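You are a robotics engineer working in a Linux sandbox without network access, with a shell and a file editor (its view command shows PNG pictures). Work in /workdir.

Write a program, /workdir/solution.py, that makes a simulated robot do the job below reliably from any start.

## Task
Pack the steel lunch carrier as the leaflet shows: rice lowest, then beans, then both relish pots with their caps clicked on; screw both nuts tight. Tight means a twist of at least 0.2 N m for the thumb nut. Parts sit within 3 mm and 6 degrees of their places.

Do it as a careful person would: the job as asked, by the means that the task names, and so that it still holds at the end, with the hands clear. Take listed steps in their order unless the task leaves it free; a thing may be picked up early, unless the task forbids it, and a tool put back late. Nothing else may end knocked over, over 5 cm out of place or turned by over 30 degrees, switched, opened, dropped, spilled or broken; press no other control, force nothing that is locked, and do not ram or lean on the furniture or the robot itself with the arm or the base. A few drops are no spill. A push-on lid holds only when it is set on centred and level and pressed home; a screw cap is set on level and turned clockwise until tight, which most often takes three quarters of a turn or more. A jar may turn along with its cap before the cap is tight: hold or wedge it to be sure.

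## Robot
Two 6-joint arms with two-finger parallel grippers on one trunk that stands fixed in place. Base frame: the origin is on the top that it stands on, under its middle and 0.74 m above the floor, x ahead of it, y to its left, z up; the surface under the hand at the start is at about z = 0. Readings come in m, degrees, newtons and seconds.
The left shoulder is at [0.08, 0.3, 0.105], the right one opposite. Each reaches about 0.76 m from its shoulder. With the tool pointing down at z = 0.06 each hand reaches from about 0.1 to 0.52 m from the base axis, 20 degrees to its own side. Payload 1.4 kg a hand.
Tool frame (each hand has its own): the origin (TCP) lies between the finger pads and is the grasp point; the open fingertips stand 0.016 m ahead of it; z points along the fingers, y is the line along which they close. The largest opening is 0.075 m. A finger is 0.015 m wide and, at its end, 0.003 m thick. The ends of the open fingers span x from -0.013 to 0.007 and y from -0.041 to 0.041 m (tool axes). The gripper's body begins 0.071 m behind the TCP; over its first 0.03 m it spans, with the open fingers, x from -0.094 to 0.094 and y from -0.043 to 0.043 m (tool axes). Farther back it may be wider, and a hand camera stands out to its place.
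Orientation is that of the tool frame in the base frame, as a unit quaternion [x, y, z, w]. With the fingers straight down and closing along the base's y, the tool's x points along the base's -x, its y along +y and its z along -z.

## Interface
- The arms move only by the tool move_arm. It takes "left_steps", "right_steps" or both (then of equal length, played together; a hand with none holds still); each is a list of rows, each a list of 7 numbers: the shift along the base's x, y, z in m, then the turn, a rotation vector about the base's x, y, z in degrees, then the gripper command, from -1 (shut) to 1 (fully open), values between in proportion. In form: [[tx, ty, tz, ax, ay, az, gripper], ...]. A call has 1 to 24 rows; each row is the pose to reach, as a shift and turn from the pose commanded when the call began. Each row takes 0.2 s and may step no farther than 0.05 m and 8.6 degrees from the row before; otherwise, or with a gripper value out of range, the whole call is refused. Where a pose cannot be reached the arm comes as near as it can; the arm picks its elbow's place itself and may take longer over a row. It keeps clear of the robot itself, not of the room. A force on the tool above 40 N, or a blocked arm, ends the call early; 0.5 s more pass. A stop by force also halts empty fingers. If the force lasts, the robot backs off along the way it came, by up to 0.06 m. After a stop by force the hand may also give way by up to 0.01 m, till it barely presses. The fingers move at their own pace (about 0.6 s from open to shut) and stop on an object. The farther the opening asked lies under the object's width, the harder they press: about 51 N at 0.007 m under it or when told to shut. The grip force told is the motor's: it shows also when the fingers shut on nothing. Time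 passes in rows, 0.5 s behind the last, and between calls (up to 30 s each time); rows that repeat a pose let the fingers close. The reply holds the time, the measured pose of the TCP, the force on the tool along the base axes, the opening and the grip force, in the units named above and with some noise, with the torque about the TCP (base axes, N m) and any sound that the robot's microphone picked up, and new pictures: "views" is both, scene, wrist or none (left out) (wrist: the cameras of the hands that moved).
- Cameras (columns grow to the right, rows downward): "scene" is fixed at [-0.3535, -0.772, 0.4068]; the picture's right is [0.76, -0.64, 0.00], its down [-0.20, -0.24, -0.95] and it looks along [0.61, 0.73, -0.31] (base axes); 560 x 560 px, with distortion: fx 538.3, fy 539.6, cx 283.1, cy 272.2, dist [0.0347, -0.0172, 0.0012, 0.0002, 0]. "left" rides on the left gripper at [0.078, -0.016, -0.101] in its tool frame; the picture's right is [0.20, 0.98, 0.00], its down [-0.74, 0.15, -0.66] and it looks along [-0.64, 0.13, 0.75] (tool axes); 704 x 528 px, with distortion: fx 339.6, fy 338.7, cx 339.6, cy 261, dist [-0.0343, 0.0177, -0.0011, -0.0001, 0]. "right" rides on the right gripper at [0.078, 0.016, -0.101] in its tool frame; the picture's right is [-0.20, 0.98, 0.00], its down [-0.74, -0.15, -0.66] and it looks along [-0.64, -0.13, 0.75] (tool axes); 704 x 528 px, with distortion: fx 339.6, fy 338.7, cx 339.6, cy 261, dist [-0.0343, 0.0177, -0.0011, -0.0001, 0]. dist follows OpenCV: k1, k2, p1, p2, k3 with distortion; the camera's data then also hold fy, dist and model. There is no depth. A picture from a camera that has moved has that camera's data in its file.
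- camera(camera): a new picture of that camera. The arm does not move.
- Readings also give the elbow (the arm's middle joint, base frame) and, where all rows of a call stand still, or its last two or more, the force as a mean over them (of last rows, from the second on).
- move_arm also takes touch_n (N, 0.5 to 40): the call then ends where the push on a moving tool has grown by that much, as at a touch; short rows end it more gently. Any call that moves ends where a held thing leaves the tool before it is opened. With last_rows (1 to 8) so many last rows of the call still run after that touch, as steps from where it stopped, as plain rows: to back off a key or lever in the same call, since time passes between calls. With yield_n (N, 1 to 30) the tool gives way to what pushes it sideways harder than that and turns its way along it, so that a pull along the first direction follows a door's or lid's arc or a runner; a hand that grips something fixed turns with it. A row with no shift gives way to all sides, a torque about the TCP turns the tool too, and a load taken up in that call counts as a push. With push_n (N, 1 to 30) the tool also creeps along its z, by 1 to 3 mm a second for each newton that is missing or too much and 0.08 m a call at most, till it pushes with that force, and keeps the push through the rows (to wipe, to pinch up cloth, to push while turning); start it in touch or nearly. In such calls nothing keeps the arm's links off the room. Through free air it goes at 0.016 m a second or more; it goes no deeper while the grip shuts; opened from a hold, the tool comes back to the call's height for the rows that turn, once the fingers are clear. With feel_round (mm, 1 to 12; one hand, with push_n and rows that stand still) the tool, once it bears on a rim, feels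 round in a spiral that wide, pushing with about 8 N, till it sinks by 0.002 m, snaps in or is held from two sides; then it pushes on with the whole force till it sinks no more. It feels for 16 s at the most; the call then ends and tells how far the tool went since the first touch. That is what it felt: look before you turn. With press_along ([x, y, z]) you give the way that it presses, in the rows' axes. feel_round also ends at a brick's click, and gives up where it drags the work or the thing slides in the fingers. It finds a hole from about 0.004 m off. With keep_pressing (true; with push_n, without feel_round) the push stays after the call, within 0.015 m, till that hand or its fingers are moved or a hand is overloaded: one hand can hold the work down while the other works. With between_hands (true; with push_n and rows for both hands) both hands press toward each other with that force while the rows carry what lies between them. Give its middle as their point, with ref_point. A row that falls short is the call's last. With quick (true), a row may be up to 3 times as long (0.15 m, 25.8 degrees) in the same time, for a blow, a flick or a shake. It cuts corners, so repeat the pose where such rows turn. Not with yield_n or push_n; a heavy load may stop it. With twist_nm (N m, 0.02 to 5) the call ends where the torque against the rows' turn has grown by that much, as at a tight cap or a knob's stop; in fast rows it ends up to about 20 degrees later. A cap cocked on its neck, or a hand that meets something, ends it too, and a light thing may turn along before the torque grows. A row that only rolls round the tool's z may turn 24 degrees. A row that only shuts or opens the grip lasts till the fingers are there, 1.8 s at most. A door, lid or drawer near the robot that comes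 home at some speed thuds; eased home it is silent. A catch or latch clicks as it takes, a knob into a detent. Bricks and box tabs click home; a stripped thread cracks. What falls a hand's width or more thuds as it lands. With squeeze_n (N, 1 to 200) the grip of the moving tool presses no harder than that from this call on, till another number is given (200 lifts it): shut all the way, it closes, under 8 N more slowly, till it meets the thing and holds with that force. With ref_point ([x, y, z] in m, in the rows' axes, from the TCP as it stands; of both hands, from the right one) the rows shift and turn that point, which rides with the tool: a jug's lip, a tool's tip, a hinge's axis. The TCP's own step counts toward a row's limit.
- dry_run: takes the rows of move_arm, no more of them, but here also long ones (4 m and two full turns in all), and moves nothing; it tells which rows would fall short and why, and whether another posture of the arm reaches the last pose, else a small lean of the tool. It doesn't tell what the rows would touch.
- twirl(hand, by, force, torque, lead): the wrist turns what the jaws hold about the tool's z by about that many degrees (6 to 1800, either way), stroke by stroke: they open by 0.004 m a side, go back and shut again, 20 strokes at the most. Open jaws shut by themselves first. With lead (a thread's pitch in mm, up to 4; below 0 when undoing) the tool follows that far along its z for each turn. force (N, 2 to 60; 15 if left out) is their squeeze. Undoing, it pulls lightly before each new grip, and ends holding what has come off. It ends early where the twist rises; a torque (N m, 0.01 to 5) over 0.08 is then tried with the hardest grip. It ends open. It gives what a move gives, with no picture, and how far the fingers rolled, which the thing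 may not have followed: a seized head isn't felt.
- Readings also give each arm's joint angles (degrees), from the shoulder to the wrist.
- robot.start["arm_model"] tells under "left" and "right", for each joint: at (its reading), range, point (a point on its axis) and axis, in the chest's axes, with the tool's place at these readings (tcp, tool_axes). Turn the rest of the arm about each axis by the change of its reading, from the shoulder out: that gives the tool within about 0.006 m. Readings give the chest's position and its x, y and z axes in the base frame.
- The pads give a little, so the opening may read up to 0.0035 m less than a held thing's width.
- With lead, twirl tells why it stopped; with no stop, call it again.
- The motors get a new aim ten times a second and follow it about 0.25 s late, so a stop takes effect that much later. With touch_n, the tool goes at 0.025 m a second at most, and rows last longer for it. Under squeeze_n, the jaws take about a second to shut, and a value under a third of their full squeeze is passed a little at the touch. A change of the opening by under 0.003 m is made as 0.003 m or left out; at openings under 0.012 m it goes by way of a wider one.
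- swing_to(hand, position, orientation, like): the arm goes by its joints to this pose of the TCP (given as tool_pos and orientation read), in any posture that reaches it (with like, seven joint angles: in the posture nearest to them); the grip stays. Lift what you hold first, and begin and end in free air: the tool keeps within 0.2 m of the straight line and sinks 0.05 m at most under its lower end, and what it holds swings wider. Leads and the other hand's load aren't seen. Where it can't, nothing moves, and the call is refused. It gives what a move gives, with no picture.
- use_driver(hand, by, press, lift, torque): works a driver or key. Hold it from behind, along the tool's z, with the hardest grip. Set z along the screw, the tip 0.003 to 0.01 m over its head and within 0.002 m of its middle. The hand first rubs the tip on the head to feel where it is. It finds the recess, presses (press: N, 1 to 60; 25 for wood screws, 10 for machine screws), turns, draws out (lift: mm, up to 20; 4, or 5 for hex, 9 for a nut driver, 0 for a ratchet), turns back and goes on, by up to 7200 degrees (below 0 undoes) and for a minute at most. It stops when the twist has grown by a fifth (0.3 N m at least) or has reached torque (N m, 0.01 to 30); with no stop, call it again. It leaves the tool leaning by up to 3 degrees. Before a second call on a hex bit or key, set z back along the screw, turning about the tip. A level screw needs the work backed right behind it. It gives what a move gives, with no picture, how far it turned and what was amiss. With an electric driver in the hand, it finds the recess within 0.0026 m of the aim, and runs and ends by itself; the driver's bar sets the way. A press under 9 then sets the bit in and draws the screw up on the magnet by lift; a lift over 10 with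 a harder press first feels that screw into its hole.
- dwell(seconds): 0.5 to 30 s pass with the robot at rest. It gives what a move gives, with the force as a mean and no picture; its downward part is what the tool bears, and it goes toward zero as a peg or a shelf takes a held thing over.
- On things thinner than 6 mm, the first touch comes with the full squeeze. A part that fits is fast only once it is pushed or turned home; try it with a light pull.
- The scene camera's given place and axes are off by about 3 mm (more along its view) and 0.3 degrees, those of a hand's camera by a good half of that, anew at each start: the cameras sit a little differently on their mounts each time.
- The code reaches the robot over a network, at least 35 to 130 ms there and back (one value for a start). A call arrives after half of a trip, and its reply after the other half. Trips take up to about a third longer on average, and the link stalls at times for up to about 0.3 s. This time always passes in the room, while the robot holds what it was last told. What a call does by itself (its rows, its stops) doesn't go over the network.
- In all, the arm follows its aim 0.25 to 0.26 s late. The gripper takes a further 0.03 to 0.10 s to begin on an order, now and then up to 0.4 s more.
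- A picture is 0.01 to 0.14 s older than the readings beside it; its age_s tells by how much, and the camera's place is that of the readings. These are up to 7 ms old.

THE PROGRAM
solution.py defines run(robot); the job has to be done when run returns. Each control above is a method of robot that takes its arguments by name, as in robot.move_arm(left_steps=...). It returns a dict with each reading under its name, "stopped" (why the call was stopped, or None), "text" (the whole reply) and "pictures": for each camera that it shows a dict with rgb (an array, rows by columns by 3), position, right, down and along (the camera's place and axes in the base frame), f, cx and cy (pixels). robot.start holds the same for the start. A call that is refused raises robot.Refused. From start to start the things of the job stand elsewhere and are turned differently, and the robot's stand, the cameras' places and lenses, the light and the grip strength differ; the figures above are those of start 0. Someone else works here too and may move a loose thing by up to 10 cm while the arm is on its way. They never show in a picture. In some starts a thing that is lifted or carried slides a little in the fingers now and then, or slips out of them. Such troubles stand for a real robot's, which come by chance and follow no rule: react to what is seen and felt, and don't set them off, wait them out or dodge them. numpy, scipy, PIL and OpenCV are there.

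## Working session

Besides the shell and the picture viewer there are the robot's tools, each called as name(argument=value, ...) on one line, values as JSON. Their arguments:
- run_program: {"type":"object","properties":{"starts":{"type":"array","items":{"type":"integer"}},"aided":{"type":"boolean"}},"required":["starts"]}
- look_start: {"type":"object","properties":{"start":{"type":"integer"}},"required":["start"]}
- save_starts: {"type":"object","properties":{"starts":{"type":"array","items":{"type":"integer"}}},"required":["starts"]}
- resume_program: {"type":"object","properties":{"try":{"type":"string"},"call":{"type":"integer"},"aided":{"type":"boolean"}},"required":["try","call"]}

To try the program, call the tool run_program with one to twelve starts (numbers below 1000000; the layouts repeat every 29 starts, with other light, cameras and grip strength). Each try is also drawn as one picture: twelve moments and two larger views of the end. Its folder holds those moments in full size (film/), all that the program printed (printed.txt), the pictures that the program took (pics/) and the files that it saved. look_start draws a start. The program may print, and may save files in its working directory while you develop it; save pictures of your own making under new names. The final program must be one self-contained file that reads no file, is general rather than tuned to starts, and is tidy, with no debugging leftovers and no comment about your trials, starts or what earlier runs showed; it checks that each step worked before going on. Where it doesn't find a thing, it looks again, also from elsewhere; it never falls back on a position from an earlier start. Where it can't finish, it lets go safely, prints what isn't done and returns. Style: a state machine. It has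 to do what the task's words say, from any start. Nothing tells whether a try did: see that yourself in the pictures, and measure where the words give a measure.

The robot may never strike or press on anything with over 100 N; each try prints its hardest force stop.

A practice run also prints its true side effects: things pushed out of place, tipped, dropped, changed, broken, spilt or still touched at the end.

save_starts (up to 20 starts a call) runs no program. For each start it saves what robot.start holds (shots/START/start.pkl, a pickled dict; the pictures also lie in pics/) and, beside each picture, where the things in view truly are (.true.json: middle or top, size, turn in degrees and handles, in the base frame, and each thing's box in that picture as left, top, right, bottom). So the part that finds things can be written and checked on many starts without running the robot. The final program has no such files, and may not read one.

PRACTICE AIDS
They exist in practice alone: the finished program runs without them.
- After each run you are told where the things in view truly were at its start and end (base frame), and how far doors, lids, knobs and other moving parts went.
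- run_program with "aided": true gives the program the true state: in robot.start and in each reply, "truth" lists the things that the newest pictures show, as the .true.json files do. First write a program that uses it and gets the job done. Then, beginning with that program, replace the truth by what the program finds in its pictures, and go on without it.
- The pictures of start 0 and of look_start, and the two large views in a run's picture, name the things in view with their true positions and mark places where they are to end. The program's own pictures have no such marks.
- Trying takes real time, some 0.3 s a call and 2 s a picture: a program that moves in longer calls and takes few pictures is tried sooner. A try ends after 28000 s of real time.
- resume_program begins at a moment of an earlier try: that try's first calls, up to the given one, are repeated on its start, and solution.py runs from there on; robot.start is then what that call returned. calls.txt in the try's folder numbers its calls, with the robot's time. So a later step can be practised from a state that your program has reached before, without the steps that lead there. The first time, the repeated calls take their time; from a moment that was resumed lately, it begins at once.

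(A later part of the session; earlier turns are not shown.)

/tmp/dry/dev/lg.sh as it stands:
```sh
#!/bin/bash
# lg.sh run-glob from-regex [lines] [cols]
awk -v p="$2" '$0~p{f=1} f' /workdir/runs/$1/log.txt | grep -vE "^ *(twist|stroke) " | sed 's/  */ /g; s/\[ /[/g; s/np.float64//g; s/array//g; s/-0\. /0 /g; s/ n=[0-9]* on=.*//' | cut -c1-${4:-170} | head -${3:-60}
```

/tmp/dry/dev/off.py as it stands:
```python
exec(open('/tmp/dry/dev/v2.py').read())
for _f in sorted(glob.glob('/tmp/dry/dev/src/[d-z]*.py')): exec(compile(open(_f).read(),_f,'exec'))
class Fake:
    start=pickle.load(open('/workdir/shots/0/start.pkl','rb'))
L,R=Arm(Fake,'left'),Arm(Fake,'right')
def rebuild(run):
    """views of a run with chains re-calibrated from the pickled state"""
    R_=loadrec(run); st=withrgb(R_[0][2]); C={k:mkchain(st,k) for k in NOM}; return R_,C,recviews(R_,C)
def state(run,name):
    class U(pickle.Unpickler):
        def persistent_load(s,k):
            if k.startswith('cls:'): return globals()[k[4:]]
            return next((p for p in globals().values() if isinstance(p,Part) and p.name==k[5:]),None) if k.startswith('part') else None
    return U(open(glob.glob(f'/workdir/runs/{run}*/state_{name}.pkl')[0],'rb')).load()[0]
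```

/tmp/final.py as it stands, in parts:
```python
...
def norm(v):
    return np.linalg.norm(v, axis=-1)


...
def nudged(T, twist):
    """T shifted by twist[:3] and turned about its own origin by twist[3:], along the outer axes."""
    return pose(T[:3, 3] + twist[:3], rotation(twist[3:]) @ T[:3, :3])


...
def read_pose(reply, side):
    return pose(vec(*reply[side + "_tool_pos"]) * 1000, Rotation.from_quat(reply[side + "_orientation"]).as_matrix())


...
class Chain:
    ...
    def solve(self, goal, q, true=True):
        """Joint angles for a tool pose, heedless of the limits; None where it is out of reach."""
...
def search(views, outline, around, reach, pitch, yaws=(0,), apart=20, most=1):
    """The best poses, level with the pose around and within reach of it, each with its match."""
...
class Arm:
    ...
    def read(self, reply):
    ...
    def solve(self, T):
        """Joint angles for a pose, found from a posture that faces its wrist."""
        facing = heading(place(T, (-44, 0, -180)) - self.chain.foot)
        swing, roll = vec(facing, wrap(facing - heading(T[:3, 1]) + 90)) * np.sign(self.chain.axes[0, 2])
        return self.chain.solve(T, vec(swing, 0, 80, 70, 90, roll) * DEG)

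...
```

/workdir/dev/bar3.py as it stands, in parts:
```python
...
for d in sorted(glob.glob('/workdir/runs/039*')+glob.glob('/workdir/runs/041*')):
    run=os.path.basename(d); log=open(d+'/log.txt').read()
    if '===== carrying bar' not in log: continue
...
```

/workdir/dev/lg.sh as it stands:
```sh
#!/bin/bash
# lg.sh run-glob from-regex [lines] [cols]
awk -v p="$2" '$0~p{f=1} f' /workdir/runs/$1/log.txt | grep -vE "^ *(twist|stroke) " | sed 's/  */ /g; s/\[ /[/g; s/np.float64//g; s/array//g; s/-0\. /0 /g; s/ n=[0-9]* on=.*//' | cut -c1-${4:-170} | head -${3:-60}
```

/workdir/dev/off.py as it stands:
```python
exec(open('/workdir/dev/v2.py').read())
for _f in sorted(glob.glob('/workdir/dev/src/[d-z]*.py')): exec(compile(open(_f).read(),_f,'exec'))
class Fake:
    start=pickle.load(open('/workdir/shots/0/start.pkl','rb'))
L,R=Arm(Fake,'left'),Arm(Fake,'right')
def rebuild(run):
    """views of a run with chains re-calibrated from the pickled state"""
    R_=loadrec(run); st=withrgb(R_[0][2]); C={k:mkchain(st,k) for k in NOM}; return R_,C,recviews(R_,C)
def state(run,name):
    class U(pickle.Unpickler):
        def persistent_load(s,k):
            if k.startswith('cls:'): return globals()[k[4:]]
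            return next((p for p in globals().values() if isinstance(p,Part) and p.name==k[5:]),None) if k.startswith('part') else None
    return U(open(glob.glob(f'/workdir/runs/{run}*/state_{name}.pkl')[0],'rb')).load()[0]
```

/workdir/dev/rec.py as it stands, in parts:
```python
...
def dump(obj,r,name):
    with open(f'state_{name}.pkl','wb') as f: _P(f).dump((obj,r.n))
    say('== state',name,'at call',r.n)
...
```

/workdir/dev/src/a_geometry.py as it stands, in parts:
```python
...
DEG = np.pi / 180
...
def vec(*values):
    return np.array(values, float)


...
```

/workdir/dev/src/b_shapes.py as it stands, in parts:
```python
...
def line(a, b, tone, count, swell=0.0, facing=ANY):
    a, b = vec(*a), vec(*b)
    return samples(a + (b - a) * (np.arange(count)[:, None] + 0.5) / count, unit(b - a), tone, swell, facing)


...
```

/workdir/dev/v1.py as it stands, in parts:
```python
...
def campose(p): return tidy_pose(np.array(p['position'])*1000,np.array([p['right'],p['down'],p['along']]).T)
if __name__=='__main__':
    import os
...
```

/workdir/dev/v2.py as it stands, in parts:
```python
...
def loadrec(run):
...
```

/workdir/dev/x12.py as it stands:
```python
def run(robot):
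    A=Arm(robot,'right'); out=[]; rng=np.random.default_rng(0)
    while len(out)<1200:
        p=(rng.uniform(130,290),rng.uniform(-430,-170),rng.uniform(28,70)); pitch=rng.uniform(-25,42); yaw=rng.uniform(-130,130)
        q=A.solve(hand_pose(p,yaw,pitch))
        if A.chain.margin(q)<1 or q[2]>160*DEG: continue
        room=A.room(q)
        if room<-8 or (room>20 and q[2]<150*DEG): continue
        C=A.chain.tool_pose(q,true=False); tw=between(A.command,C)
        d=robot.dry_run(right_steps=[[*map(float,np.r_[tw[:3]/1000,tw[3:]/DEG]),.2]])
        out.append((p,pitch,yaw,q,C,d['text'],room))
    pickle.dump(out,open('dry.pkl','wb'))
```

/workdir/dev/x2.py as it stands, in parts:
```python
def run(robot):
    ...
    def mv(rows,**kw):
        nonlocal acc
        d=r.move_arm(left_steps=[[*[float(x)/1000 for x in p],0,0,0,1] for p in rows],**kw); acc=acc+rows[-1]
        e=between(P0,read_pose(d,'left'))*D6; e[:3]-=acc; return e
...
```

run_program(starts=[104,112], aided=true)

```text
start 104: the program ran to its end; ended at 607 s after 361 calls; force stops 0; side effects: none; picture: runs/046_start104/film.png
truly, at the start (base frame, m): lunch carrier frame middle [0.208, -0.083, 0.084], turned -95.0 degrees; rice tin middle [0.205, 0.314, 0.031], turned 0.0 degrees; dished tin lid middle [0.363, 0.444, 0.015], turned 180.0 degrees; bean tin middle [0.205, 0.184, 0.031], turned 0.0 degrees; dished tin lid middle [0.363, 0.314, 0.015], turned 180.0 degrees; relish tin middle [0.205, 0.444, 0.031], turned 0.0 degrees; dished tin lid middle [0.363, 0.184, 0.015], turned 180.0 degrees; relish pot middle [0.161, -0.308, 0.02], turned 179.0 degrees; carrying bar middle [0.291, -0.288, 0.032], turned -91.0 degrees; red lunch spoon middle [0.319,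 -0.379, 0.078], turned -91.0 degrees; blue lunch fork middle [0.318, -0.429, 0.077], turned -91.0 degrees; relish pot cap middle [0.23, -0.242, 0.013], turned 179.0 degrees; thumb nut middle [0.158, -0.415, 0.016], turned 179.0 degrees; relish pot cap middle [0.229, -0.31, 0.013], turned 179.0 degrees; thumb nut middle [0.226, -0.416, 0.016], turned 179.0 degrees; large green board middle [0.275, 0.314, 0.004], turned -90.0 degrees
truly, at the end (base frame, m): lunch carrier frame middle [0.181, -0.127, 0.084], turned -60.0 degrees; rice tin middle [0.169, -0.135, 0.029], turned -60.0 degrees; dished tin lid middle [0.168, -0.133, 0.096], turned 153.0 degrees; bean tin middle [0.168, -0.133, 0.077], turned -60.0 degrees; dished tin lid middle [0.17, -0.134, 0.048], turned -167.0 degrees; relish tin middle [0.168, -0.133, 0.125], turned -60.0 degrees; dished tin lid middle [0.363, 0.184, 0.015], turned 180.0 degrees; carrying bar middle [0.293, -0.299, 0.032], turned -88.0 degrees; red lunch spoon middle [0.326, -0.389, 0.078], turned -89.0 degrees; blue lunch fork middle [0.327, -0.439, 0.077], turned -88.0 degrees; relish pot cap middle [0.23, -0.256, 0.013], turned -179.0 degrees; thumb nut middle [0.166, -0.432, 0.016], turned -179.0 degrees; thumb nut middle [0.234, -0.431, 0.016], turned -178.0 degrees; large green board middle [0.275, 0.314, 0.004], turned -90.0 degrees; small green board middle [0.25, -0.347, 0.019], turned -88.0 degrees; green checked napkin middle [0.552, 0.398, 0.02], its own corners [[0.562, 0.414, 0.001], [0.458, 0.465, 0.001], [0.479, 0.312, 0.001], [0.632, 0.33, 0.011]], 27% lying open
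cap of the left relish pot: the cap of the left relish pot does not go home
cap of the left relish pot: the cap of the left relish pot does not go home
cap of the left relish pot: the carrier was not found
cap of the left relish pot: the carrier is not where it was
cap of the left relish pot: the carrier was not found
cap of the left relish pot: the cap is not where it was
cap of the left relish pot: the carrier is not where it was
cap of the left relish pot: the cap was not found
Not done: cap of the left relish pot, cap of the right relish pot, lid of the relish tin, carrying bar, left thumb nut, right thumb nut, tightening of the right thumb nut, tightening of the left thumb nut, second tightening of the right thumb nut, second tightening of the left thumb nut, spoon, fork

start 112: the program ran to its end; ended at 1761 s after 956 calls; force stops 0; side effects: none; picture: runs/046_start112/film.png
truly, at the start (base frame, m): lunch carrier frame middle [0.243, -0.082, 0.084], turned -97.0 degrees; rice tin middle [0.205, 0.314, 0.031], turned 0.0 degrees; dished tin lid middle [0.363, 0.444, 0.015], turned 180.0 degrees; bean tin middle [0.205, 0.184, 0.031], turned 0.0 degrees; dished tin lid middle [0.363, 0.314, 0.015], turned 180.0 degrees; relish tin middle [0.205, 0.444, 0.031], turned 0.0 degrees; dished tin lid middle [0.363, 0.184, 0.015], turned 180.0 degrees; relish pot middle [0.16, -0.299, 0.02], turned -177.0 degrees; carrying bar middle [0.288, -0.269, 0.032], turned -87.0 degrees; red lunch spoon middle [0.323, -0.357, 0.078], turned -87.0 degrees; blue lunch fork middle [0.325, -0.407, 0.077], turned -87.0 degrees; thumb nut middle [0.165, -0.405, 0.016], turned -177.0 degrees; relish pot cap middle [0.227, -0.295, 0.013], turned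 -177.0 degrees; thumb nut middle [0.233, -0.402, 0.016], turned -177.0 degrees; large green board middle [0.275, 0.314, 0.004], turned -90.0 degrees; small green board middle [0.246, -0.316, 0.019], turned -87.0 degrees
truly, at the end (base frame, m): lunch carrier frame middle [0.243, -0.081, 0.084], turned -97.0 degrees; rice tin middle [0.229, -0.079, 0.029], turned -97.0 degrees; dished tin lid middle [0.23, -0.08, 0.095], turned 116.0 degrees; bean tin middle [0.229, -0.08, 0.077], turned -97.0 degrees; dished tin lid middle [0.228, -0.078, 0.047], turned 154.0 degrees; relish tin middle [0.228, -0.08, 0.124], turned -97.0 degrees; dished tin lid middle [0.228, -0.079, 0.143], turned 131.0 degrees; carrying bar middle [0.229, -0.08, 0.173], turned 83.0 degrees; blue lunch fork middle [0.296, -0.118, 0.075], turned 83.0 degrees; thumb nut middle [0.221, -0.143, 0.163], turned 8.0 degrees; thumb nut middle [0.236, -0.016, 0.164], turned -15.0 degrees; large green board middle [0.275, 0.314, 0.004], turned -90.0 degrees; small green board middle [0.246, -0.316, 0.019], turned -87.0 degrees; green checked napkin middle [0.552, 0.398, 0.02], its own corners [[0.562, 0.414, 0.001], [0.458, 0.465, 0.001], [0.479, 0.312, 0.001], [0.632, 0.33, 0.011]], 27% lying open; lunch carrier leaflet middle [0.52, -0.107, 0.133], turned -95.0 degrees
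rice tin: the rice tin is not in the fingers
carrying bar: the carrying bar is not in the fingers
The lunch carrier is packed.
```

```bash
cd /workdir/dev; ./lg.sh 046_start104 '===== cap of the left' 75 190
```

```text
===== cap of the left relish pot
> start_over 258
> choose 258
 suited [(5.5, 32), ((3.9), 26), ((-1.2), 3), ((-2.8), 8)]
 # 259 dry_run {'every row is in reach': ''}
 grasp cap 8.64 [225.31 -309.36 8.12] pitch 32.0 yaw 61.47
> pick 259
 loose 1.0 [-0.62 -0.82 0 0. 0 -0.04] [0.15 0.21 0.3 -0.05 0.08 0. ]
 nb cap 0.47 1.0
 nb carrying bar 0.61 0.96
 shut 37.2 16.3 [0.16 1.5 -1.82 0.5 0.23 0.46]
 load [1.06, 1.0] 2 [-0.1 0.17 0.24 0.17 -0.31 0.05] 37.2
> carry 267
 carry 5.52
 load [1.04, 0.98] 2 [0.15 -0.03 -0.01 0.14 -0.16 -0.04] 37.2
 carrier 0.56 226 [-0.01 -0.05 -0.03] [0.05 0.23 1.03 0.13 -0.28 0.08]
 carrier 0.43 225 [0.02 -0.25 -0.18] [0 0.03 1.03 0.15 -0.25 0. ]
 base [0.02 0.18 0.01 0 0. 0. ]
> line_up 270
 set [-0.95 0.83 0.72]
> lower 279
 push [0.15 2.59 5.63] [-1. -0.8 4.1]
 push [0.08 1.98 5.29] [0.5 1. 3.7]
 down 0 [0.69 1.07 4.74] [0.2 0.2 5.6]
TROUBLE the cap of the left relish pot does not go home 282
> back_off 282
> carry 283
 carry 5.2
 load [0.06, 0.97] 2 [-0.5 -1.24 0.59 -9.86 1.59 0.02] 37.2
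 carrier 0.52 236 [0.05 -0.01 0.14] [-0.23 0.03 -1.01 0.97 -0.68 -0.29]
 carrier 0.42 236 [-0.23 0.15 0.91] [0.03 -0.02 -1.08 1.01 -0.71 -0.01]
 base [-0.58 -0.51 -0.02 0. 0 0. ]
> line_up 286
 set [0.08 0.04 0.42]
> lower 289
 push [1.68 4. 7.64] [1. 0.5 3.5]
 push [0.78 3.89 7.18] [0.6 0.5 2.7]
 down 0 [0.81 2.31 3.64] [2. 1.1 5.5]
TROUBLE the cap of the left relish pot does not go home 292
> back_off 292
> seek_carrier 293
TROUBLE the carrier was not found 293
> carry 293
 carry 7.89
 load [0.26, 0.9] 2 [-0.99 -0.33 1.44 -9.95 1.77 0.1 ] 37.2
 carrier 0.57 260 [-0.11 -0.17 0.12] [0.52 0.76 -1.16 1.1 -0.52 -0.28]
 carrier 0.44 258 [-0.87 -0.56 0.55] [0.12 0.08 -0.98 1.07 -0.53 -0.01]
 base [-0.06 -0.15 0. 0. 0 0. ]
> line_up 296
 set [-0.17 0.34 -0.34]
> lower 301
 push [1.65 5.11 7.86] [-0.4 0. 4.4]
 push [0.16 3.86 6.64] [1.2 0.3 2.9]
 down 0 [-1.48 0.36 2.21] [0.1 0.6 7.2]
> press_cap 304
 press 12 [-0.96 -1.62 -2.23] [-0.1 1.1 9.7] 36.7
 press 15 [-0.78 -2.11 -3.34] [-0.3 -0.7 14.4] 36.7
 # 308 move_arm {'right hand out of reach, approached as far as the arm can': "row 1 (row 1: the arm would meet the robot's body; short by 0.003 m and 1.0 degrees)"}
 press 18 [-0.19 -2.55 -3.98] [-1. 1.1 13.7] 36.7
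> release 309
> inspect 313
 carrier 0.3 228 [-0.46 -1.19 -0.29] [2.11 5.46 -2.28 0.51 -0.66 0.63]
 carrier 0.19 301 [-2.92 -5.33 -2.66] [0.41 0.75 -1.65 0.54 0.25 0. ]
 base [0. 0. 0. 0. 0. 0.]
 PLACED cap of the left relish pot [0.12, 0.0, 0.0] [0. 0. 0. 0. 0. 0.] ('TRUE', ([-19. , -1.3, 127. ]), -67, 3)
 carrier 0.17 261 [0.38 0.33 -0.03] [-1.76 -1.51 1.96 0.08 -0.63 0.08]
 carrier 0.17 238 [2.36 2.28 3.23] [-0.33 -0.32 3.07 0.77 -0.61 -0.02]
TROUBLE the carrier is not where it was 318
> seek_carrier 318
 rebase [2. 0.52 -2. 1.33 2. 1.34]
 find carrier 0.31 [-3.59 -44.53 0. 0 0. 13.66]
 # 322 move_arm {'right hand out of reach, approached as far as the arm can': "row 2 (row 2: the arm would meet the robot's body; short by 0.007 m and 2.0 degrees)"}
TROUBLE the carrier was not found 322
> start_over 322
> choose 322
```

```bash
cd /workdir/runs/046_start104; ls *.jpg | sort -V | tail -14 | tr '\n' ' '; python3 - <<'EOF'
import cv2,numpy as np,glob
fs=['p270','p286','p296','p313','p318']
ims=[]
for f in fs:
    im=cv2.imread(f+'.jpg'); im=cv2.resize(im,None,fx=.42,fy=.42,interpolation=cv2.INTER_AREA)
    cv2.putText(im,f,(4,16),0,.55,(0,255,255),1); ims.append(im)
im=cv2.imread('p321.jpg') if glob.glob('p321.jpg') else np.zeros((792,1056,3),np.uint8)
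ims.append(cv2.resize(im,None,fx=.42,fy=.42,interpolation=cv2.INTER_AREA))
cv2.imwrite('/tmp/m.png',np.vstack([np.hstack(ims[i:i+3]) for i in (0,3)]))
EOF
cd /workdir/dev; ./lg.sh 046_start104 '===== left relish pot' 60 150 | grep -E "=====|PLACED|base|down 0|grasp|carry [0-9]"; cat t.py; python3 t.py 046_start104 269 322 right cap 2>&1 | cut -c1-200 | head -60
```

```text
p296.jpg p315.jpg p318.jpg p321.jpg p325.jpg p328.jpg q67.jpg q94.jpg q121.jpg q153.jpg q188.jpg q235.jpg q258.jpg q315.jpg ===== left relish pot
 grasp relish pot 8.91 [157.51 -307.23 7.96] pitch 12.0 yaw -40.06
 grasp relish pot 8.68 [240.39 -370.66 8. ] pitch 40.0 yaw 33.57
> carry 220
 carry 6.43
 base [0. 0 0. 0 0. 0.02]
 down 0 [1.59 1.96 -0.03] [1.1 0.2 1.7]
 base [-0.08 0.04 -0.01 0 0. 0.02]
 PLACED left relish pot [0.74, 0.62, 0.12] [0.67 0.81 0.11 -0.34 0.06 0 ] ('TRUE', ([-23.9, 0 , 105. ]), -77, 0)
===== right relish pot
 grasp relish pot 8.88 [159.65 -239.35 7.95] pitch 0.0 yaw -6.09
> carry 244
 carry 4.45
exec(open('/workdir/dev/off.py').read())
R_=loadrec(sys.argv[1])
for i in range(int(sys.argv[2]),int(sys.argv[3])):
    k,kw,r=R_[i]
    s=sys.argv[4]
    print(i,k,len(kw.get(s+'_steps',[])),r.get(s+'_tool_pos'),r.get(s+'_contact_force'),r.get(s+'_width'),r.get('heard'),[(t['centre'],t['yaw'],t['tilt']) for t in r.get('truth',[]) if sys.argv[5] in t['name']])
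269 dwell 0 [0.1974, -0.0696, 0.1783] [1.8, -0.1, 0.8] 0.0372 None [([0.23, -0.242, 0.013], 179.0, 0), ([0.196, -0.056, 0.168], -162.0, 0)]
270 camera 0 None None None None [([0.23, -0.242, 0.013], 179.0, 0), ([0.196, -0.056, 0.168], -162.0, 0)]
271 move_arm 4 [0.1986, -0.0724, 0.1464] [0.3, 0.8, 0.9] 0.0372 None [([0.23, -0.242, 0.013], 179.0, 0), ([0.196, -0.058, 0.136], -162.0, 1)]
272 move_arm 2 [0.1972, -0.0707, 0.146] [-0.5, -1.1, -1.2] 0.0372 None [([0.23, -0.242, 0.013], 179.0, 0), ([0.196, -0.057, 0.135], -162.0, 1)]
273 move_arm 2 [0.1993, -0.0687, 0.1487] [-0.6, -0.8, -1.6] 0.0372 None [([0.23, -0.242, 0.013], 179.0, 0), ([0.197, -0.055, 0.138], -162.0, 1)]
274 move_arm 2 [0.1978, -0.0691, 0.1486] [2.3, 1.1, 1.3] 0.0372 None [([0.23, -0.242, 0.013], 179.0, 0), ([0.197, -0.056, 0.138], -162.0, 1)]
275 move_arm 2 [0.1991, -0.0712, 0.1458] [-2.2, -1.1, -2.5] 0.0372 None [([0.23, -0.242, 0.013], 179.0, 0), ([0.197, -0.057, 0.135], -162.0, 1)]
276 move_arm 2 [0.1972, -0.0695, 0.1476] [-0.2, -0.8, -1.4] 0.0372 None [([0.23, -0.242, 0.013], 179.0, 0), ([0.196, -0.056, 0.137], -162.0, 1)]
277 move_arm 2 [0.1982, -0.0702, 0.1476] [-0.5, -0.3, -1.1] 0.0372 None [([0.23, -0.242, 0.013], 179.0, 0), ([0.196, -0.056, 0.137], -162.0, 1)]
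278 move_arm 2 [0.2004, -0.0706, 0.1485] [0.4, 0.6, 0.5] 0.0372 None [([0.23, -0.242, 0.013], 179.0, 0), ([0.198, -0.057, 0.138], -162.0, 1)]
279 move_arm 2 [0.1969, -0.0691, 0.1483] [0.5, -0.1, 0.5] 0.0372 None [([0.23, -0.242, 0.013], 179.0, 0), ([0.196, -0.056, 0.138], -162.0, 1)]
280 move_arm 6 [0.1989, -0.068, 0.142] [-1.0, -0.8, 4.1] 0.0372 None [([0.23, -0.242, 0.013], 179.0, 0), ([0.197, -0.054, 0.132], -162.0, 11)]
281 move_arm 4 [0.1987, -0.0685, 0.1417] [0.5, 1.0, 3.7] 0.0372 None [([0.23, -0.242, 0.013], 179.0, 0), ([0.196, -0.054, 0.132], -162.0, 11)]
282 move_arm 4 [0.1992, -0.0693, 0.1412] [0.2, 0.2, 5.6] 0.0372 None [([0.23, -0.242, 0.013], 179.0, 0), ([0.196, -0.055, 0.132], -162.0, 11)]
283 move_arm 3 [0.1982, -0.0729, 0.1486] [-1.3, 2.0, -4.0] 0.0372 None [([0.23, -0.242, 0.013], 179.0, 0), ([0.196, -0.059, 0.138], -162.0, 12)]
284 move_arm 3 [0.1978, -0.0706, 0.1745] [-0.1, -1.5, -1.7] 0.0372 None [([0.23, -0.242, 0.013], 179.0, 0), ([0.196, -0.057, 0.164], -163.0, 12)]
285 dwell 0 [0.1978, -0.0706, 0.1745] [-0.2, -1.6, -0.8] 0.0372 None [([0.23, -0.242, 0.013], 179.0, 0), ([0.196, -0.057, 0.164], -163.0, 12)]
286 camera 0 None None None None [([0.23, -0.242, 0.013], 179.0, 0), ([0.196, -0.057, 0.164], -163.0, 12)]
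287 move_arm 5 [0.1986, -0.0718, 0.1472] [0.7, 0.6, 0.4] 0.0372 None [([0.23, -0.242, 0.013], 179.0, 0), ([0.196, -0.057, 0.139], -161.0, 2)]
288 move_arm 2 [0.1972, -0.0718, 0.1458] [0.5, -0.3, -1.1] 0.0372 None [([0.23, -0.242, 0.013], 179.0, 0), ([0.196, -0.058, 0.137], -161.0, 3)]
289 move_arm 2 [0.1969, -0.0714, 0.146] [0.8, 0.3, -0.2] 0.0372 None [([0.23, -0.242, 0.013], 179.0, 0), ([0.196, -0.057, 0.138], -162.0, 3)]
290 move_arm 6 [0.1981, -0.0675, 0.1418] [1.0, 0.5, 3.5] 0.0372 None [([0.23, -0.242, 0.013], 179.0, 0), ([0.196, -0.053, 0.134], -161.0, 2)]
291 move_arm 5 [0.1972, -0.0676, 0.1414] [0.6, 0.5, 2.7] 0.0372 None [([0.23, -0.242, 0.013], 179.0, 0), ([0.196, -0.053, 0.134], -161.0, 2)]
292 move_arm 5 [0.1972, -0.0691, 0.138] [2.0, 1.1, 5.5] 0.0372 None [([0.23, -0.242, 0.013], 179.0, 0), ([0.195, -0.054, 0.131], -163.0, 16)]
293 move_arm 3 [0.1944, -0.0721, 0.1447] [0.3, -1.6, -1.1] 0.0372 None [([0.23, -0.242, 0.013], 179.0, 0), ([0.193, -0.058, 0.136], -163.0, 18)]
294 move_arm 3 [0.2013, -0.0704, 0.174] [-0.3, 0.5, -0.2] 0.0372 None [([0.23, -0.242, 0.013], 179.0, 0), ([0.199, -0.055, 0.166], -163.0, 16)]
295 dwell 0 [0.2013, -0.0703, 0.174] [-1.4, 0.5, -0.5] 0.0372 None [([0.23, -0.242, 0.013], 179.0, 0), ([0.199, -0.055, 0.166], -163.0, 16)]
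296 camera 0 None None None None [([0.23, -0.242, 0.013], 179.0, 0), ([0.199, -0.055, 0.166], -163.0, 16)]
297 move_arm 5 [0.1996, -0.0732, 0.1433] [0.8, 1.1, 0.9] 0.0372 None [([0.23, -0.242, 0.013], 179.0, 0), ([0.198, -0.058, 0.138], -162.0, 7)]
298 move_arm 2 [0.1986, -0.0739, 0.1416] [-0.6, 1.4, 0.3] 0.0372 None [([0.23, -0.242, 0.013], 179.0, 0), ([0.196, -0.058, 0.136], -161.0, 7)]
299 move_arm 2 [0.1987, -0.0732, 0.1431] [2.2, 2.6, 2.3] 0.0372 None [([0.23, -0.242, 0.013], 179.0, 0), ([0.197, -0.058, 0.137], -162.0, 7)]
300 move_arm 2 [0.198, -0.0724, 0.1423] [-2.4, -1.7, -2.3] 0.0372 None [([0.23, -0.242, 0.013], 179.0, 0), ([0.197, -0.058, 0.137], -162.0, 7)]
301 move_arm 2 [0.1992, -0.0731, 0.1419] [-1.1, -0.4, -1.4] 0.0372 None [([0.23, -0.242, 0.013], 179.0, 0), ([0.197, -0.058, 0.137], -161.0, 7)]
302 move_arm 6 [0.201, -0.0685, 0.1386] [-0.4, 0.0, 4.4] 0.0372 None [([0.23, -0.242, 0.013], 179.0, 0), ([0.199, -0.053, 0.134], -161.0, 5)]
303 move_arm 5 [0.1988, -0.0693, 0.1375] [1.2, 0.3, 2.9] 0.0372 None [([0.23, -0.242, 0.013], 179.0, 0), ([0.197, -0.054, 0.133], -161.0, 6)]
304 move_arm 5 [0.1979, -0.0732, 0.1334] [0.1, 0.6, 7.2] 0.0372 None [([0.23, -0.242, 0.013], 179.0, 0), ([0.195, -0.057, 0.13], -162.0, 5)]
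305 move_arm 2 [0.1976, -0.0731, 0.1334] [-1.1, -0.8, 6.1] 0.0367 None [([0.23, -0.242, 0.013], 179.0, 0), ([0.195, -0.057, 0.13], -162.0, 5)]
306 move_arm 5 [0.1984, -0.0751, 0.1292] [-0.1, 1.1, 9.7] 0.0367 None [([0.23, -0.242, 0.013], 179.0, 0), ([0.195, -0.057, 0.13], -163.0, 5)]
307 move_arm 4 [0.1984, -0.0755, 0.1281] [-0.3, -0.7, 14.4] 0.0367 None [([0.23, -0.242, 0.013], 179.0, 0), ([0.195, -0.057, 0.13], -162.0, 5)]
308 move_arm 4 [0.1991, -0.076, 0.1275] [-1.0, 1.1, 13.7] 0.0367 None [([0.23, -0.242, 0.013], 179.0, 0), ([0.195, -0.057, 0.13], -162.0, 5)]
309 move_arm 3 [0.198, -0.0752, 0.1279] [0.2, 0.0, 14.8] 0.0367 None [([0.23, -0.242, 0.013], 179.0, 0), ([0.196, -0.057, 0.13], -163.0, 5)]
310 move_arm 3 [0.199, -0.0756, 0.1276] [-1.4, -0.3, 13.8] 0.0367 None [([0.23, -0.242, 0.013], 179.0, 0), ([0.196, -0.057, 0.13], -162.0, 5)]
311 move_arm 2 [0.1952, -0.0801, 0.1192] [2.5, 3.0, 14.0] 0.0445 None [([0.23, -0.242, 0.013], 179.0, 0), ([0.195, -0.059, 0.129], -161.0, 0)]
312 move_arm 3 [0.1933, -0.0856, 0.121] [2.8, 7.6, 4.8] 0.0441 None [([0.23, -0.242, 0.013], 179.0, 0), ([0.194, -0.06, 0.13], -161.0, 0)]
313 move_arm 3 [0.1897, -0.0958, 0.1237] [3.1, 6.6, 2.5] 0.0443 None [([0.23, -0.242, 0.013], 179.0, 0), ([0.193, -0.066, 0.133], -161.0, 3)]
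314 dwell 0 [0.1896, -0.0958, 0.1237] [3.2, 6.1, 3.1] 0.0443 None [([0.23, -0.242, 0.013], 179.0, 0), ([0.193, -0.066, 0.133], -161.0, 3)]
315 camera 0 None None None None [([0.23, -0.242, 0.013], 179.0, 0), ([0.193, -0.066, 0.133], -161.0, 3)]
316 move_arm 6 [0.1867, -0.0888, 0.1377] [4.1, 4.0, 5.7] 0.0449 None [([0.23, -0.242, 0.013], 179.0, 0), ([0.194, -0.06, 0.129], -161.0, 0)]
317 dwell 0 [0.1866, -0.0889, 0.1377] [4.9, 4.1, 6.1] 0.0449 None [([0.23, -0.242, 0.013], 179.0, 0), ([0.194, -0.06, 0.129], -161.0, 0)]
318 camera 0 None None None None [([0.23, -0.242, 0.013], 179.0, 0), ([0.194, -0.06, 0.129], -161.0, 0)]
319 move_arm 19 [0.1877, -0.3255, 0.1134] [1.0, 2.7, 2.7] 0.0447 None [([0.23, -0.256, 0.013], -179.0, 0), ([0.157, -0.114, 0.13], -127.0, 0)]
320 dwell 0 [0.1877, -0.3257, 0.1134] [-0.9, 0.5, 0.4] 0.0447 None [([0.23, -0.256, 0.013], -179.0, 0), ([0.157, -0.114, 0.13], -127.0, 0)]
321 camera 0 None None None None [([0.23, -0.256, 0.013], -179.0, 0), ([0.157, -0.114, 0.13], -127.0, 0)][ WARN:0@0.043] global loadsave.cpp:275 findDecoder imread_('p313.jpg'): can't open/read file: check file path/integrity
Traceback (most recent call last):
  File "<stdin>", line 5, in <module>
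cv2.error: OpenCV(4.12.0) /io/opencv/modules/imgproc/src/resize.cpp:4208: error: (-215:Assertion failed) !ssize.empty() in function 'resize'
```

View /tmp/m.png

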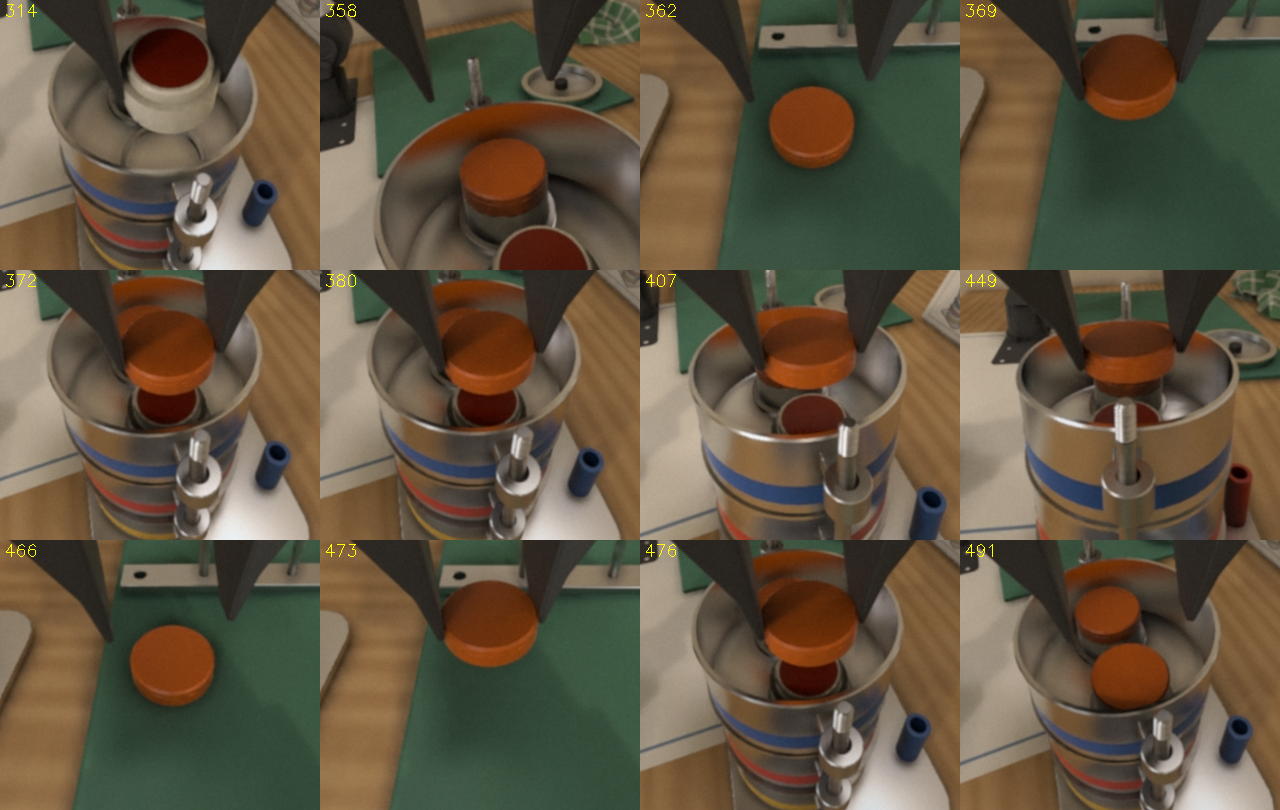

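```bash
cd /workdir/dev; cat > t3.py <<'EOF'
exec(open('/workdir/dev/off.py').read())
from collections import Counter
import re
C=Counter(); 
for d in sorted(glob.glob('/workdir/runs/04[146]_*'))+sorted(glob.glob('/workdir/runs/039_*')):
    R_=loadrec(os.path.basename(d))
    for i,(k,kw,r) in enumerate(R_):
        if k!='move_arm': continue
        if r.get('stopped'): C[re.sub(r'[\d.]+','N',r['stopped'])]+=1
        for key in r:
            if 'out of reach' in key:
                C[re.sub(r'[\d.]+','N',key+r[key])]+=1
                rows=kw.get('right_steps') or kw.get('left_steps'); n=int(re.search(r'\d+',r[key]).group()); st=np.array(rows[n-1])-(np.array(rows[n-2]) if n>1 else 0)
                print(os.path.basename(d),i,len(rows),r[key][:120],'| step %.1f mm %.1f deg'%(norm(st[:3])*1000,norm(st[3:6])))
for k,v in C.items(): print(v,k)
print(loadrec('046_start104')[308][2]['text'][:900])
EOF
python3 t3.py; sed -n '/def loadrec/,/^def /p' v2.py v1.py v0.py | head -12
```

```text
046_start104 308 4 row 1 (row 1: the arm would meet the robot's body; short by 0.003 m and 1.0 degrees) | step 8.4 mm 1.5 deg
046_start104 322 9 row 2 (row 2: the arm would meet the robot's body; short by 0.007 m and 2.0 degrees) | step 22.8 mm 5.9 deg
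46 stopped in row N (right hand): the torque grew by the amount asked; the commanded pose is now the measured one
6 stopped in row N (left hand): the held thing left the tool; the commanded pose is now the measured one
3 stopped in row N (right hand): the held thing left the tool; the commanded pose is now the measured one
2 right hand out of reach, approached as far as the arm canrow N (row N: the arm would meet the robot's body; short by N m and N degrees)
time_s: 512.7
left_tool_pos: [0.2501, 0.2937, 0.1704]
left_orientation: [0.092, 0.993, -0.001, 0.077]
left_contact_force: [-0.2, -0.1, -1.3]
left_torque: [0.02, -0.03, -0.03]
left_width: 0.0176
left_finger_force: 0.0
left_joint angles: [3.1, -15.3, 0.0, 106.5, 80.0, 89.5, -7.4]
left_elbow: [0.01, 0.3031, 0.36]
right_tool_pos: [0.1991, -0.076, 0.1275]
right_orientation: [-0.576, 0.706, 0.284, 0.297]
right_contact_force: [-1.0, 1.1, 13.7]
right_torque: [0.21, -0.13, -0.02]
right_width: 0.0367
right_finger_force: 43.8
right_joint angles: [44.5, -31.5, 0.0, 136.3, 33.6, 62.2, -23.1]
right_elbow: [-0.0239, -0.3832, 0.3301]
right hand out of reach, approached as far as the arm can: row 1 (row 1: the arm would meet the robot's body; short by 0.003 m and 1.0 degrees)
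right joints allow a turn about the tool's z of: [0.0, -100.0]
chest position: [0.0001, 0.0, 0.1052]
chest axes: [[1.0, 0.0, 0.000
def loadrec(run):
    d=sorted(glob.glob(f"/workdir/runs/{run}*"))[0]; out=[]; f=open(d+'/rec.pkl','rb')
    try:
        while True: out.append(pickle.load(f))
    except EOFError: pass
    files=sorted(glob.glob(d+'/pics/*.png'),key=lambda p:int(os.path.basename(p).split('_')[0])); by={}
    for p in files: by.setdefault(os.path.basename(p)[:-4].split('_')[1],[]).append(p)
    for n,kw,r in out:
        for k,p in r['pictures'].items():
            if by.get(k): p['file']=by[k].pop(0)
    return out
def withrgb(r):
```

```bash
cd /workdir/dev; cat > t3.py <<'EOF'
exec(open('/workdir/dev/off.py').read())
import re
n_=0
for d in sorted(glob.glob('/workdir/runs/0[1-4]*_*')):
    if not os.path.exists(d+'/log.txt') or 'out of reach' not in open(d+'/log.txt').read(): continue
    R_=loadrec(os.path.basename(d)); m=0
    for i,(k,kw,r) in enumerate(R_):
        if k!='move_arm': continue
        for key in r:
            if 'out of reach' in key:
                s=key.split()[0]; rows=kw[s+'_steps']; n=int(re.search(r'\d+',r[key]).group())
                p=next(x[2] for x in R_[i-1::-1] if s+'_tool_pos' in x[2])
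                mv=(np.array(r[s+'_tool_pos'])-p[s+'_tool_pos'])*1000; R=np.array(rows)[:,:3]*1000
                m+=1
                if m<3 and n_<26: n_+=1; print(os.path.basename(d),i,len(rows),'dt %.1f'%(r['time_s']-p['time_s']),re.sub("the arm would meet the robot's",'',r[key])[:80],'| moved',mv.round(),'row',R[n-1].round(),'last',R[-1].round())
EOF
python3 t3.py
```

```text
018_start3 36 6 dt 1.2 row 3 (row 3: the arm would meet the other arm; short by 0.003 m and 0.0 degrees | moved [-0. -0. -3.] row [ 0. -0. -6.] last [  0.  -0. -10.]
018_start3 44 6 dt 1.6 row 5 (row 5: the arm would meet the other arm; short by 0.005 m and 0.0 degrees | moved [ 2.  0. -5.] row [  2.  -0. -12.] last [  2.  -0. -12.]
021_start3 58 24 dt 5.8 row 24 (row 24:  body; short by 0.017 m and 0.0 degrees) | moved [ 30. 469. -24.] row [ 30. 469. -42.] last [ 30. 469. -42.]
034_start0 183 14 dt 5.5 row 13 (row 13:  body; short by 0.004 m and 6.0 degrees) | moved [-6.  3.  2.] row [-9. -1. -8.] last [-9. -1. -8.]
034_start12 249 4 dt 1.4 row 3 (row 3:  body; short by 0.008 m and 0.0 degrees) | moved [  1.  -2. -22.] row [  2.  -1. -31.] last [  2.  -1. -31.]
034_start12 363 4 dt 1.3 row 3 (row 3:  body; short by 0.005 m and 0.0 degrees) | moved [  1.  -2. -28.] row [ -0.  -2. -33.] last [ -0.  -2. -33.]
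035_start5 194 5 dt 1.7 row 5 (row 5:  body; short by 0.003 m and 0.0 degrees) | moved [  2.   2. -30.] row [  1.   2. -34.] last [  1.   2. -34.]
035_start7 181 5 dt 1.4 row 3 (row 3:  body; short by 0.009 m and 0.0 degrees) | moved [ -1.  -2. -20.] row [ -1.  -1. -28.] last [ -1.  -1. -34.]
035_start7 185 5 dt 1.7 row 4 (row 4:  body; short by 0.003 m and 0.0 degrees) | moved [ -1.  -1. -26.] row [ -2.   0. -30.] last [ -2.   0. -30.]
046_start104 308 4 dt 0.8 row 1 (row 1:  body; short by 0.003 m and 1.0 degrees) | moved [ 1. -1. -1.] row [-3. -6. -5.] last [ -7. -11.  -9.]
046_start104 322 9 dt 4.4 row 2 (row 2:  body; short by 0.007 m and 2.0 degrees) | moved [-16. -25. -23.] row [-20. -29. -28.] last [46. 29.  6.]
```

```bash
cd /workdir/dev; cat > t4.py <<'EOF'
exec(open('/workdir/dev/off.py').read())
def series(run,s):
    R_=loadrec(run); ch=(L if s=='left' else R).chain
    st=R_[0][2]; cmd=read_pose(st,s); q=vec(*st[s+'_joint angles'])[ch.real]*DEG; out=[]
    for i,(k,kw,r) in enumerate(R_):
        if k!='move_arm' or s+'_steps' not in kw: continue
        qs=[]; m=vec(*r[s+'_joint angles'])[ch.real]*DEG; e=ch.solve(read_pose(r,s),m,true=False); m=m if e is None else e
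        rows=np.array(kw[s+'_steps']); 
        cmd=nudged(cmd,np.r_[rows[-1,:3]*1000,rows[-1,3:6]*DEG])
        if r.get('stopped') or any('out of reach' in x for x in r): cmd=read_pose(r,s); out.append(None); continue
        qc=ch.solve(cmd,m,true=False)
        out.append(None if qc is None else (i,len(rows),qc/DEG,m/DEG,norm(vec(*r[s+'_contact_force'])),len(kw)))
    return out
if __name__=='__main__':
  for run in sys.argv[1:]:
    for s in ('left','right'):
        S=series(run,s); D=[[] for _ in range(6)]; M=[[] for _ in range(6)]
        for a,b,c in zip(S,S[1:],S[2:]):
            if not(a and b and c) or c[1]>5 or c[5]>1 or max(b[4],c[4])>3.5: continue
            d1,d2=b[3]-a[3],c[3]-b[3]
            for j in range(6):
                if d1[j]*d2[j]<0 and min(abs(d1[j]),abs(d2[j]))>.08 and abs(d2[j])<3: D[j].append(((c[2]-c[3])[j]-(b[2]-b[3])[j])*np.sign(d2[j])/2)
        print(run,s,np.array([np.median(d) if d else np.nan for d in D]).round(2),np.array([np.subtract(*np.percentile(d,[75,25])) if d else np.nan for d in D]).round(2),[len(d) for d in D])
EOF
python3 t4.py 046_start104 046_start112 044_start60 044_start62 044_start63 044_start64 044_start66 044_start69 044_start72 044_start73
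```

```text
046_start104 left [-0.01  0.1   0.08  0.15  0.01  0.02] [0.08 0.07 0.17 0.14 0.15 0.13] [11, 4, 12, 10, 18, 13]
046_start104 right [ 0.04  0.09  0.12  0.06  0.08 -0.01] [0.17 0.17 0.08 0.12 0.03 0.13] [18, 16, 8, 12, 13, 15]
046_start112 left [ 0.03  0.13 -0.08  0.18  0.09  0.01] [0.09 0.25 0.03 0.5  0.11 0.11] [14, 13, 3, 5, 15, 13]
046_start112 right [ 0.04 -0.02 -0.05  0.08  0.01  0.03] [0.16 0.24 0.2  0.27 0.23 0.11] [34, 29, 17, 21, 23, 33]
044_start60 left [0.08 0.05 0.05 0.08 0.09 0.01] [0.12 0.14 0.13 0.1  0.2  0.14] [23, 14, 7, 12, 17, 20]
044_start60 right [0.04 0.04 0.06 0.07 0.02 0.  ] [0.14 0.15 0.15 0.15 0.12 0.16] [26, 30, 17, 23, 21, 36]
044_start62 left [0.   0.04 0.04 0.08 0.01 0.07] [0.14 0.18 0.16 0.14 0.16 0.1 ] [14, 12, 15, 17, 24, 19]
044_start62 right [ 0.06  0.08  0.04 -0.03  0.05 -0.05] [0.19 0.24 0.21 0.23 0.19 0.21] [46, 32, 24, 26, 23, 39]
044_start63 left [0.06 0.17 0.06 0.25 0.03 0.03] [0.15 0.19 0.25 0.42 0.2  0.1 ] [7, 6, 3, 8, 5, 10]
044_start63 right [ 0.05 -0.04 -0.1  -0.11  0.04 -0.01] [0.13 0.19 0.15 0.13 0.19 0.25] [27, 22, 15, 31, 22, 27]
044_start64 left [ 0.1   0.17 -0.08 -0.08  0.04  0.05] [0.12 0.25 0.12 0.22 0.12 0.07] [14, 11, 7, 6, 15, 9]
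044_start64 right [ 0.    0.    0.01  0.02  0.01 -0.02] [0.16 0.21 0.23 0.2  0.14 0.1 ] [51, 45, 37, 45, 46, 57]
044_start66 left [0.02 0.07 0.04 0.17 0.13 0.05] [0.15 0.17 0.07 0.53 0.04 0.05] [8, 10, 6, 7, 6, 11]
044_start66 right [ 0.03 -0.04 -0.04  0.09 -0.    0.02] [0.16 0.29 0.17 0.29 0.18 0.12] [30, 28, 19, 16, 17, 27]
044_start69 left [0.01 0.15 0.02 0.29 0.12 0.1 ] [0.12 0.25 0.19 0.5  0.18 0.19] [14, 9, 4, 3, 9, 9]
044_start69 right [ 0.01  0.03 -0.07 -0.06  0.04  0.04] [0.15 0.27 0.14 0.32 0.2  0.17] [39, 32, 19, 19, 22, 33]
044_start72 left [ 0.09  0.13  0.01  0.16  0.02 -0.  ] [0.06 0.11 0.12 0.06 0.24 0.26] [11, 13, 9, 5, 13, 13]
044_start72 right [0.06 0.07 0.02 0.04 0.05 0.02] [0.1  0.3  0.18 0.18 0.18 0.16] [38, 33, 29, 35, 30, 50]
044_start73 left [0.05 0.08 0.06 0.07 0.03 0.03] [0.12 0.15 0.15 0.15 0.15 0.08] [11, 14, 10, 12, 12, 14]
044_start73 right [ 0.06  0.07 -0.   -0.08  0.07  0.01] [0.16 0.27 0.26 0.17 0.19 0.15] [41, 27, 18, 34, 21, 30]
```

```bash
cd /workdir/dev; cat > t5.py <<'EOF'
import sys; A=sys.argv; sys.argv=A[:1]; exec(open('/workdir/dev/t4.py').read())
P=[[] for _ in range(6)]
for d in sorted(glob.glob('/workdir/runs/04[146]_*')):
    for s in ('left','right'):
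        S=series(os.path.basename(d),s)
        for a,b,c in zip(S,S[1:],S[2:]):
            if not(a and b and c) or c[1]>2 or c[5]>1 or max(b[4],c[4])>3.5: continue
            for j in range(6): P[j].append(((b[2]-a[2])[j],(b[3]-a[3])[j],(c[2]-b[2])[j],(c[3]-b[3])[j],s=='right'))
pickle.dump(P,open('/tmp/P.pkl','wb'))
im=np.full((840,1260,3),255,np.uint8)
for j in range(6):
    o=np.array([j%3*420+210,j//3*420+210]); sc=170
    f=lambda x,y:tuple((o+np.array([x,-y])*sc).astype(int).tolist())
    for g in np.arange(-1,1.01,.2): cv2.line(im,f(g,-1.2),f(g,1.2),(230,230,230)); cv2.line(im,f(-1.2,g),f(1.2,g),(230,230,230))
    cv2.line(im,f(-1.2,-1.2),f(1.2,1.2),(0,160,0)); cv2.line(im,f(0,-1.2),f(0,1.2),(0,0,0)); cv2.line(im,f(-1.2,0),f(1.2,0),(0,0,0))
    for pc,pm,dc,dm,r in P[j]:
        if abs(pm)>.05 and abs(dc)<1.2 and abs(dm)<1.2: cv2.circle(im,f(dc*np.sign(pm),dm*np.sign(pm)),1,(0,0,255) if abs(pm)>1 else (255,0,0),-1)
cv2.imwrite('/tmp/m.png',im); print(len(P[0]))
EOF
python3 t5.py
```

```text
2934
```

View /tmp/m.png

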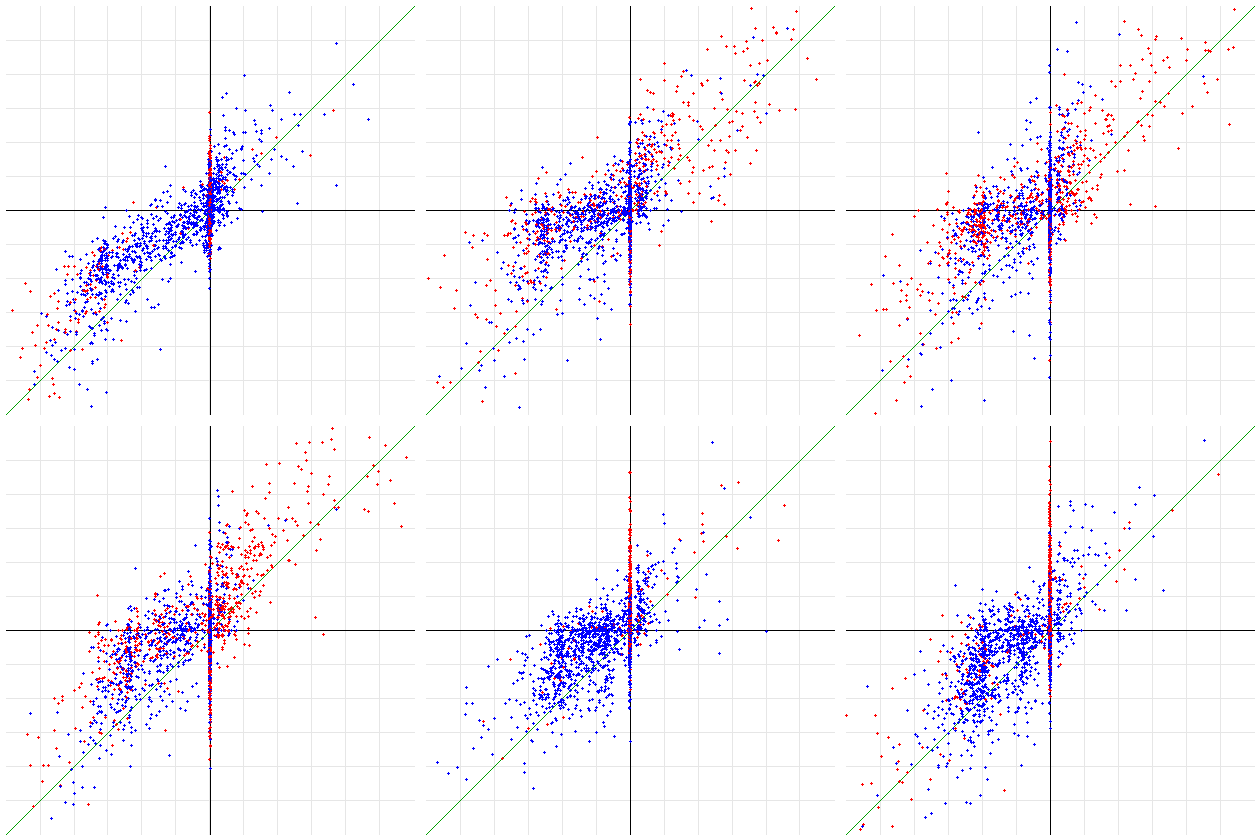

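```bash
cd /workdir/runs; python3 - <<'EOF'
import re,glob,collections,numpy as np
D=collections.defaultdict(list)
for d in sorted(glob.glob('04[146]_*')+glob.glob('039_*')):
    for s in open(d+'/log.txt').read().split('===== ')[1:]:
        h=s.split('\n')[0]; k='cap' if h.startswith('cap') else 'lid' if h.startswith('lid') else h.split()[-1]
        for seg in s.split('> line_up')[1:]:
            m=re.search(r'set \[(.*?)\]',seg,re.S)
            if not m: continue
            e=np.array(m.group(1).split(),float).reshape(-1,3); n0=int(seg.split()[0]); m2=re.search(r'> lower (\d+)',seg)
            first=seg.split('> carry')[0]
            D[k].append((np.linalg.norm(e[:,:2],axis=1).max(),'does not go' in first,int(m2.group(1))-n0 if m2 else 0))
for k,v in D.items():
    v=np.array(v,float); print(k,len(v),'calls %.1f'%v[:,2].mean(),*['<%.1f: %d/%d'%(b,v[(v[:,0]>=a)&(v[:,0]<b),1].sum(),((v[:,0]>=a)&(v[:,0]<b)).sum()) for a,b in ((0,.35),(.35,.6),(.6,.9),(.9,9))])
EOF
```

```text
tin 103 calls 7.7 <0.3: 0/35 <0.6: 3/56 <0.9: 0/6 <9.0: 0/6
lid 98 calls 7.5 <0.3: 0/48 <0.6: 0/38 <0.9: 0/4 <9.0: 0/8
pot 70 calls 3.5 <0.3: 1/31 <0.6: 1/39 <0.9: 0/0 <9.0: 0/0
cap 68 calls 3.5 <0.3: 2/29 <0.6: 0/37 <0.9: 0/1 <9.0: 1/1
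bar 42 calls 8.3 <0.3: 3/13 <0.6: 7/26 <0.9: 0/2 <9.0: 0/1
nut 81 calls 3.5 <0.3: 8/41 <0.6: 11/37 <0.9: 0/2 <9.0: 0/1
spoon 32 calls 5.5 <0.3: 0/13 <0.6: 1/13 <0.9: 0/3 <9.0: 0/3
fork 38 calls 3.5 <0.3: 3/18 <0.6: 4/18 <0.9: 0/2 <9.0: 0/0
```

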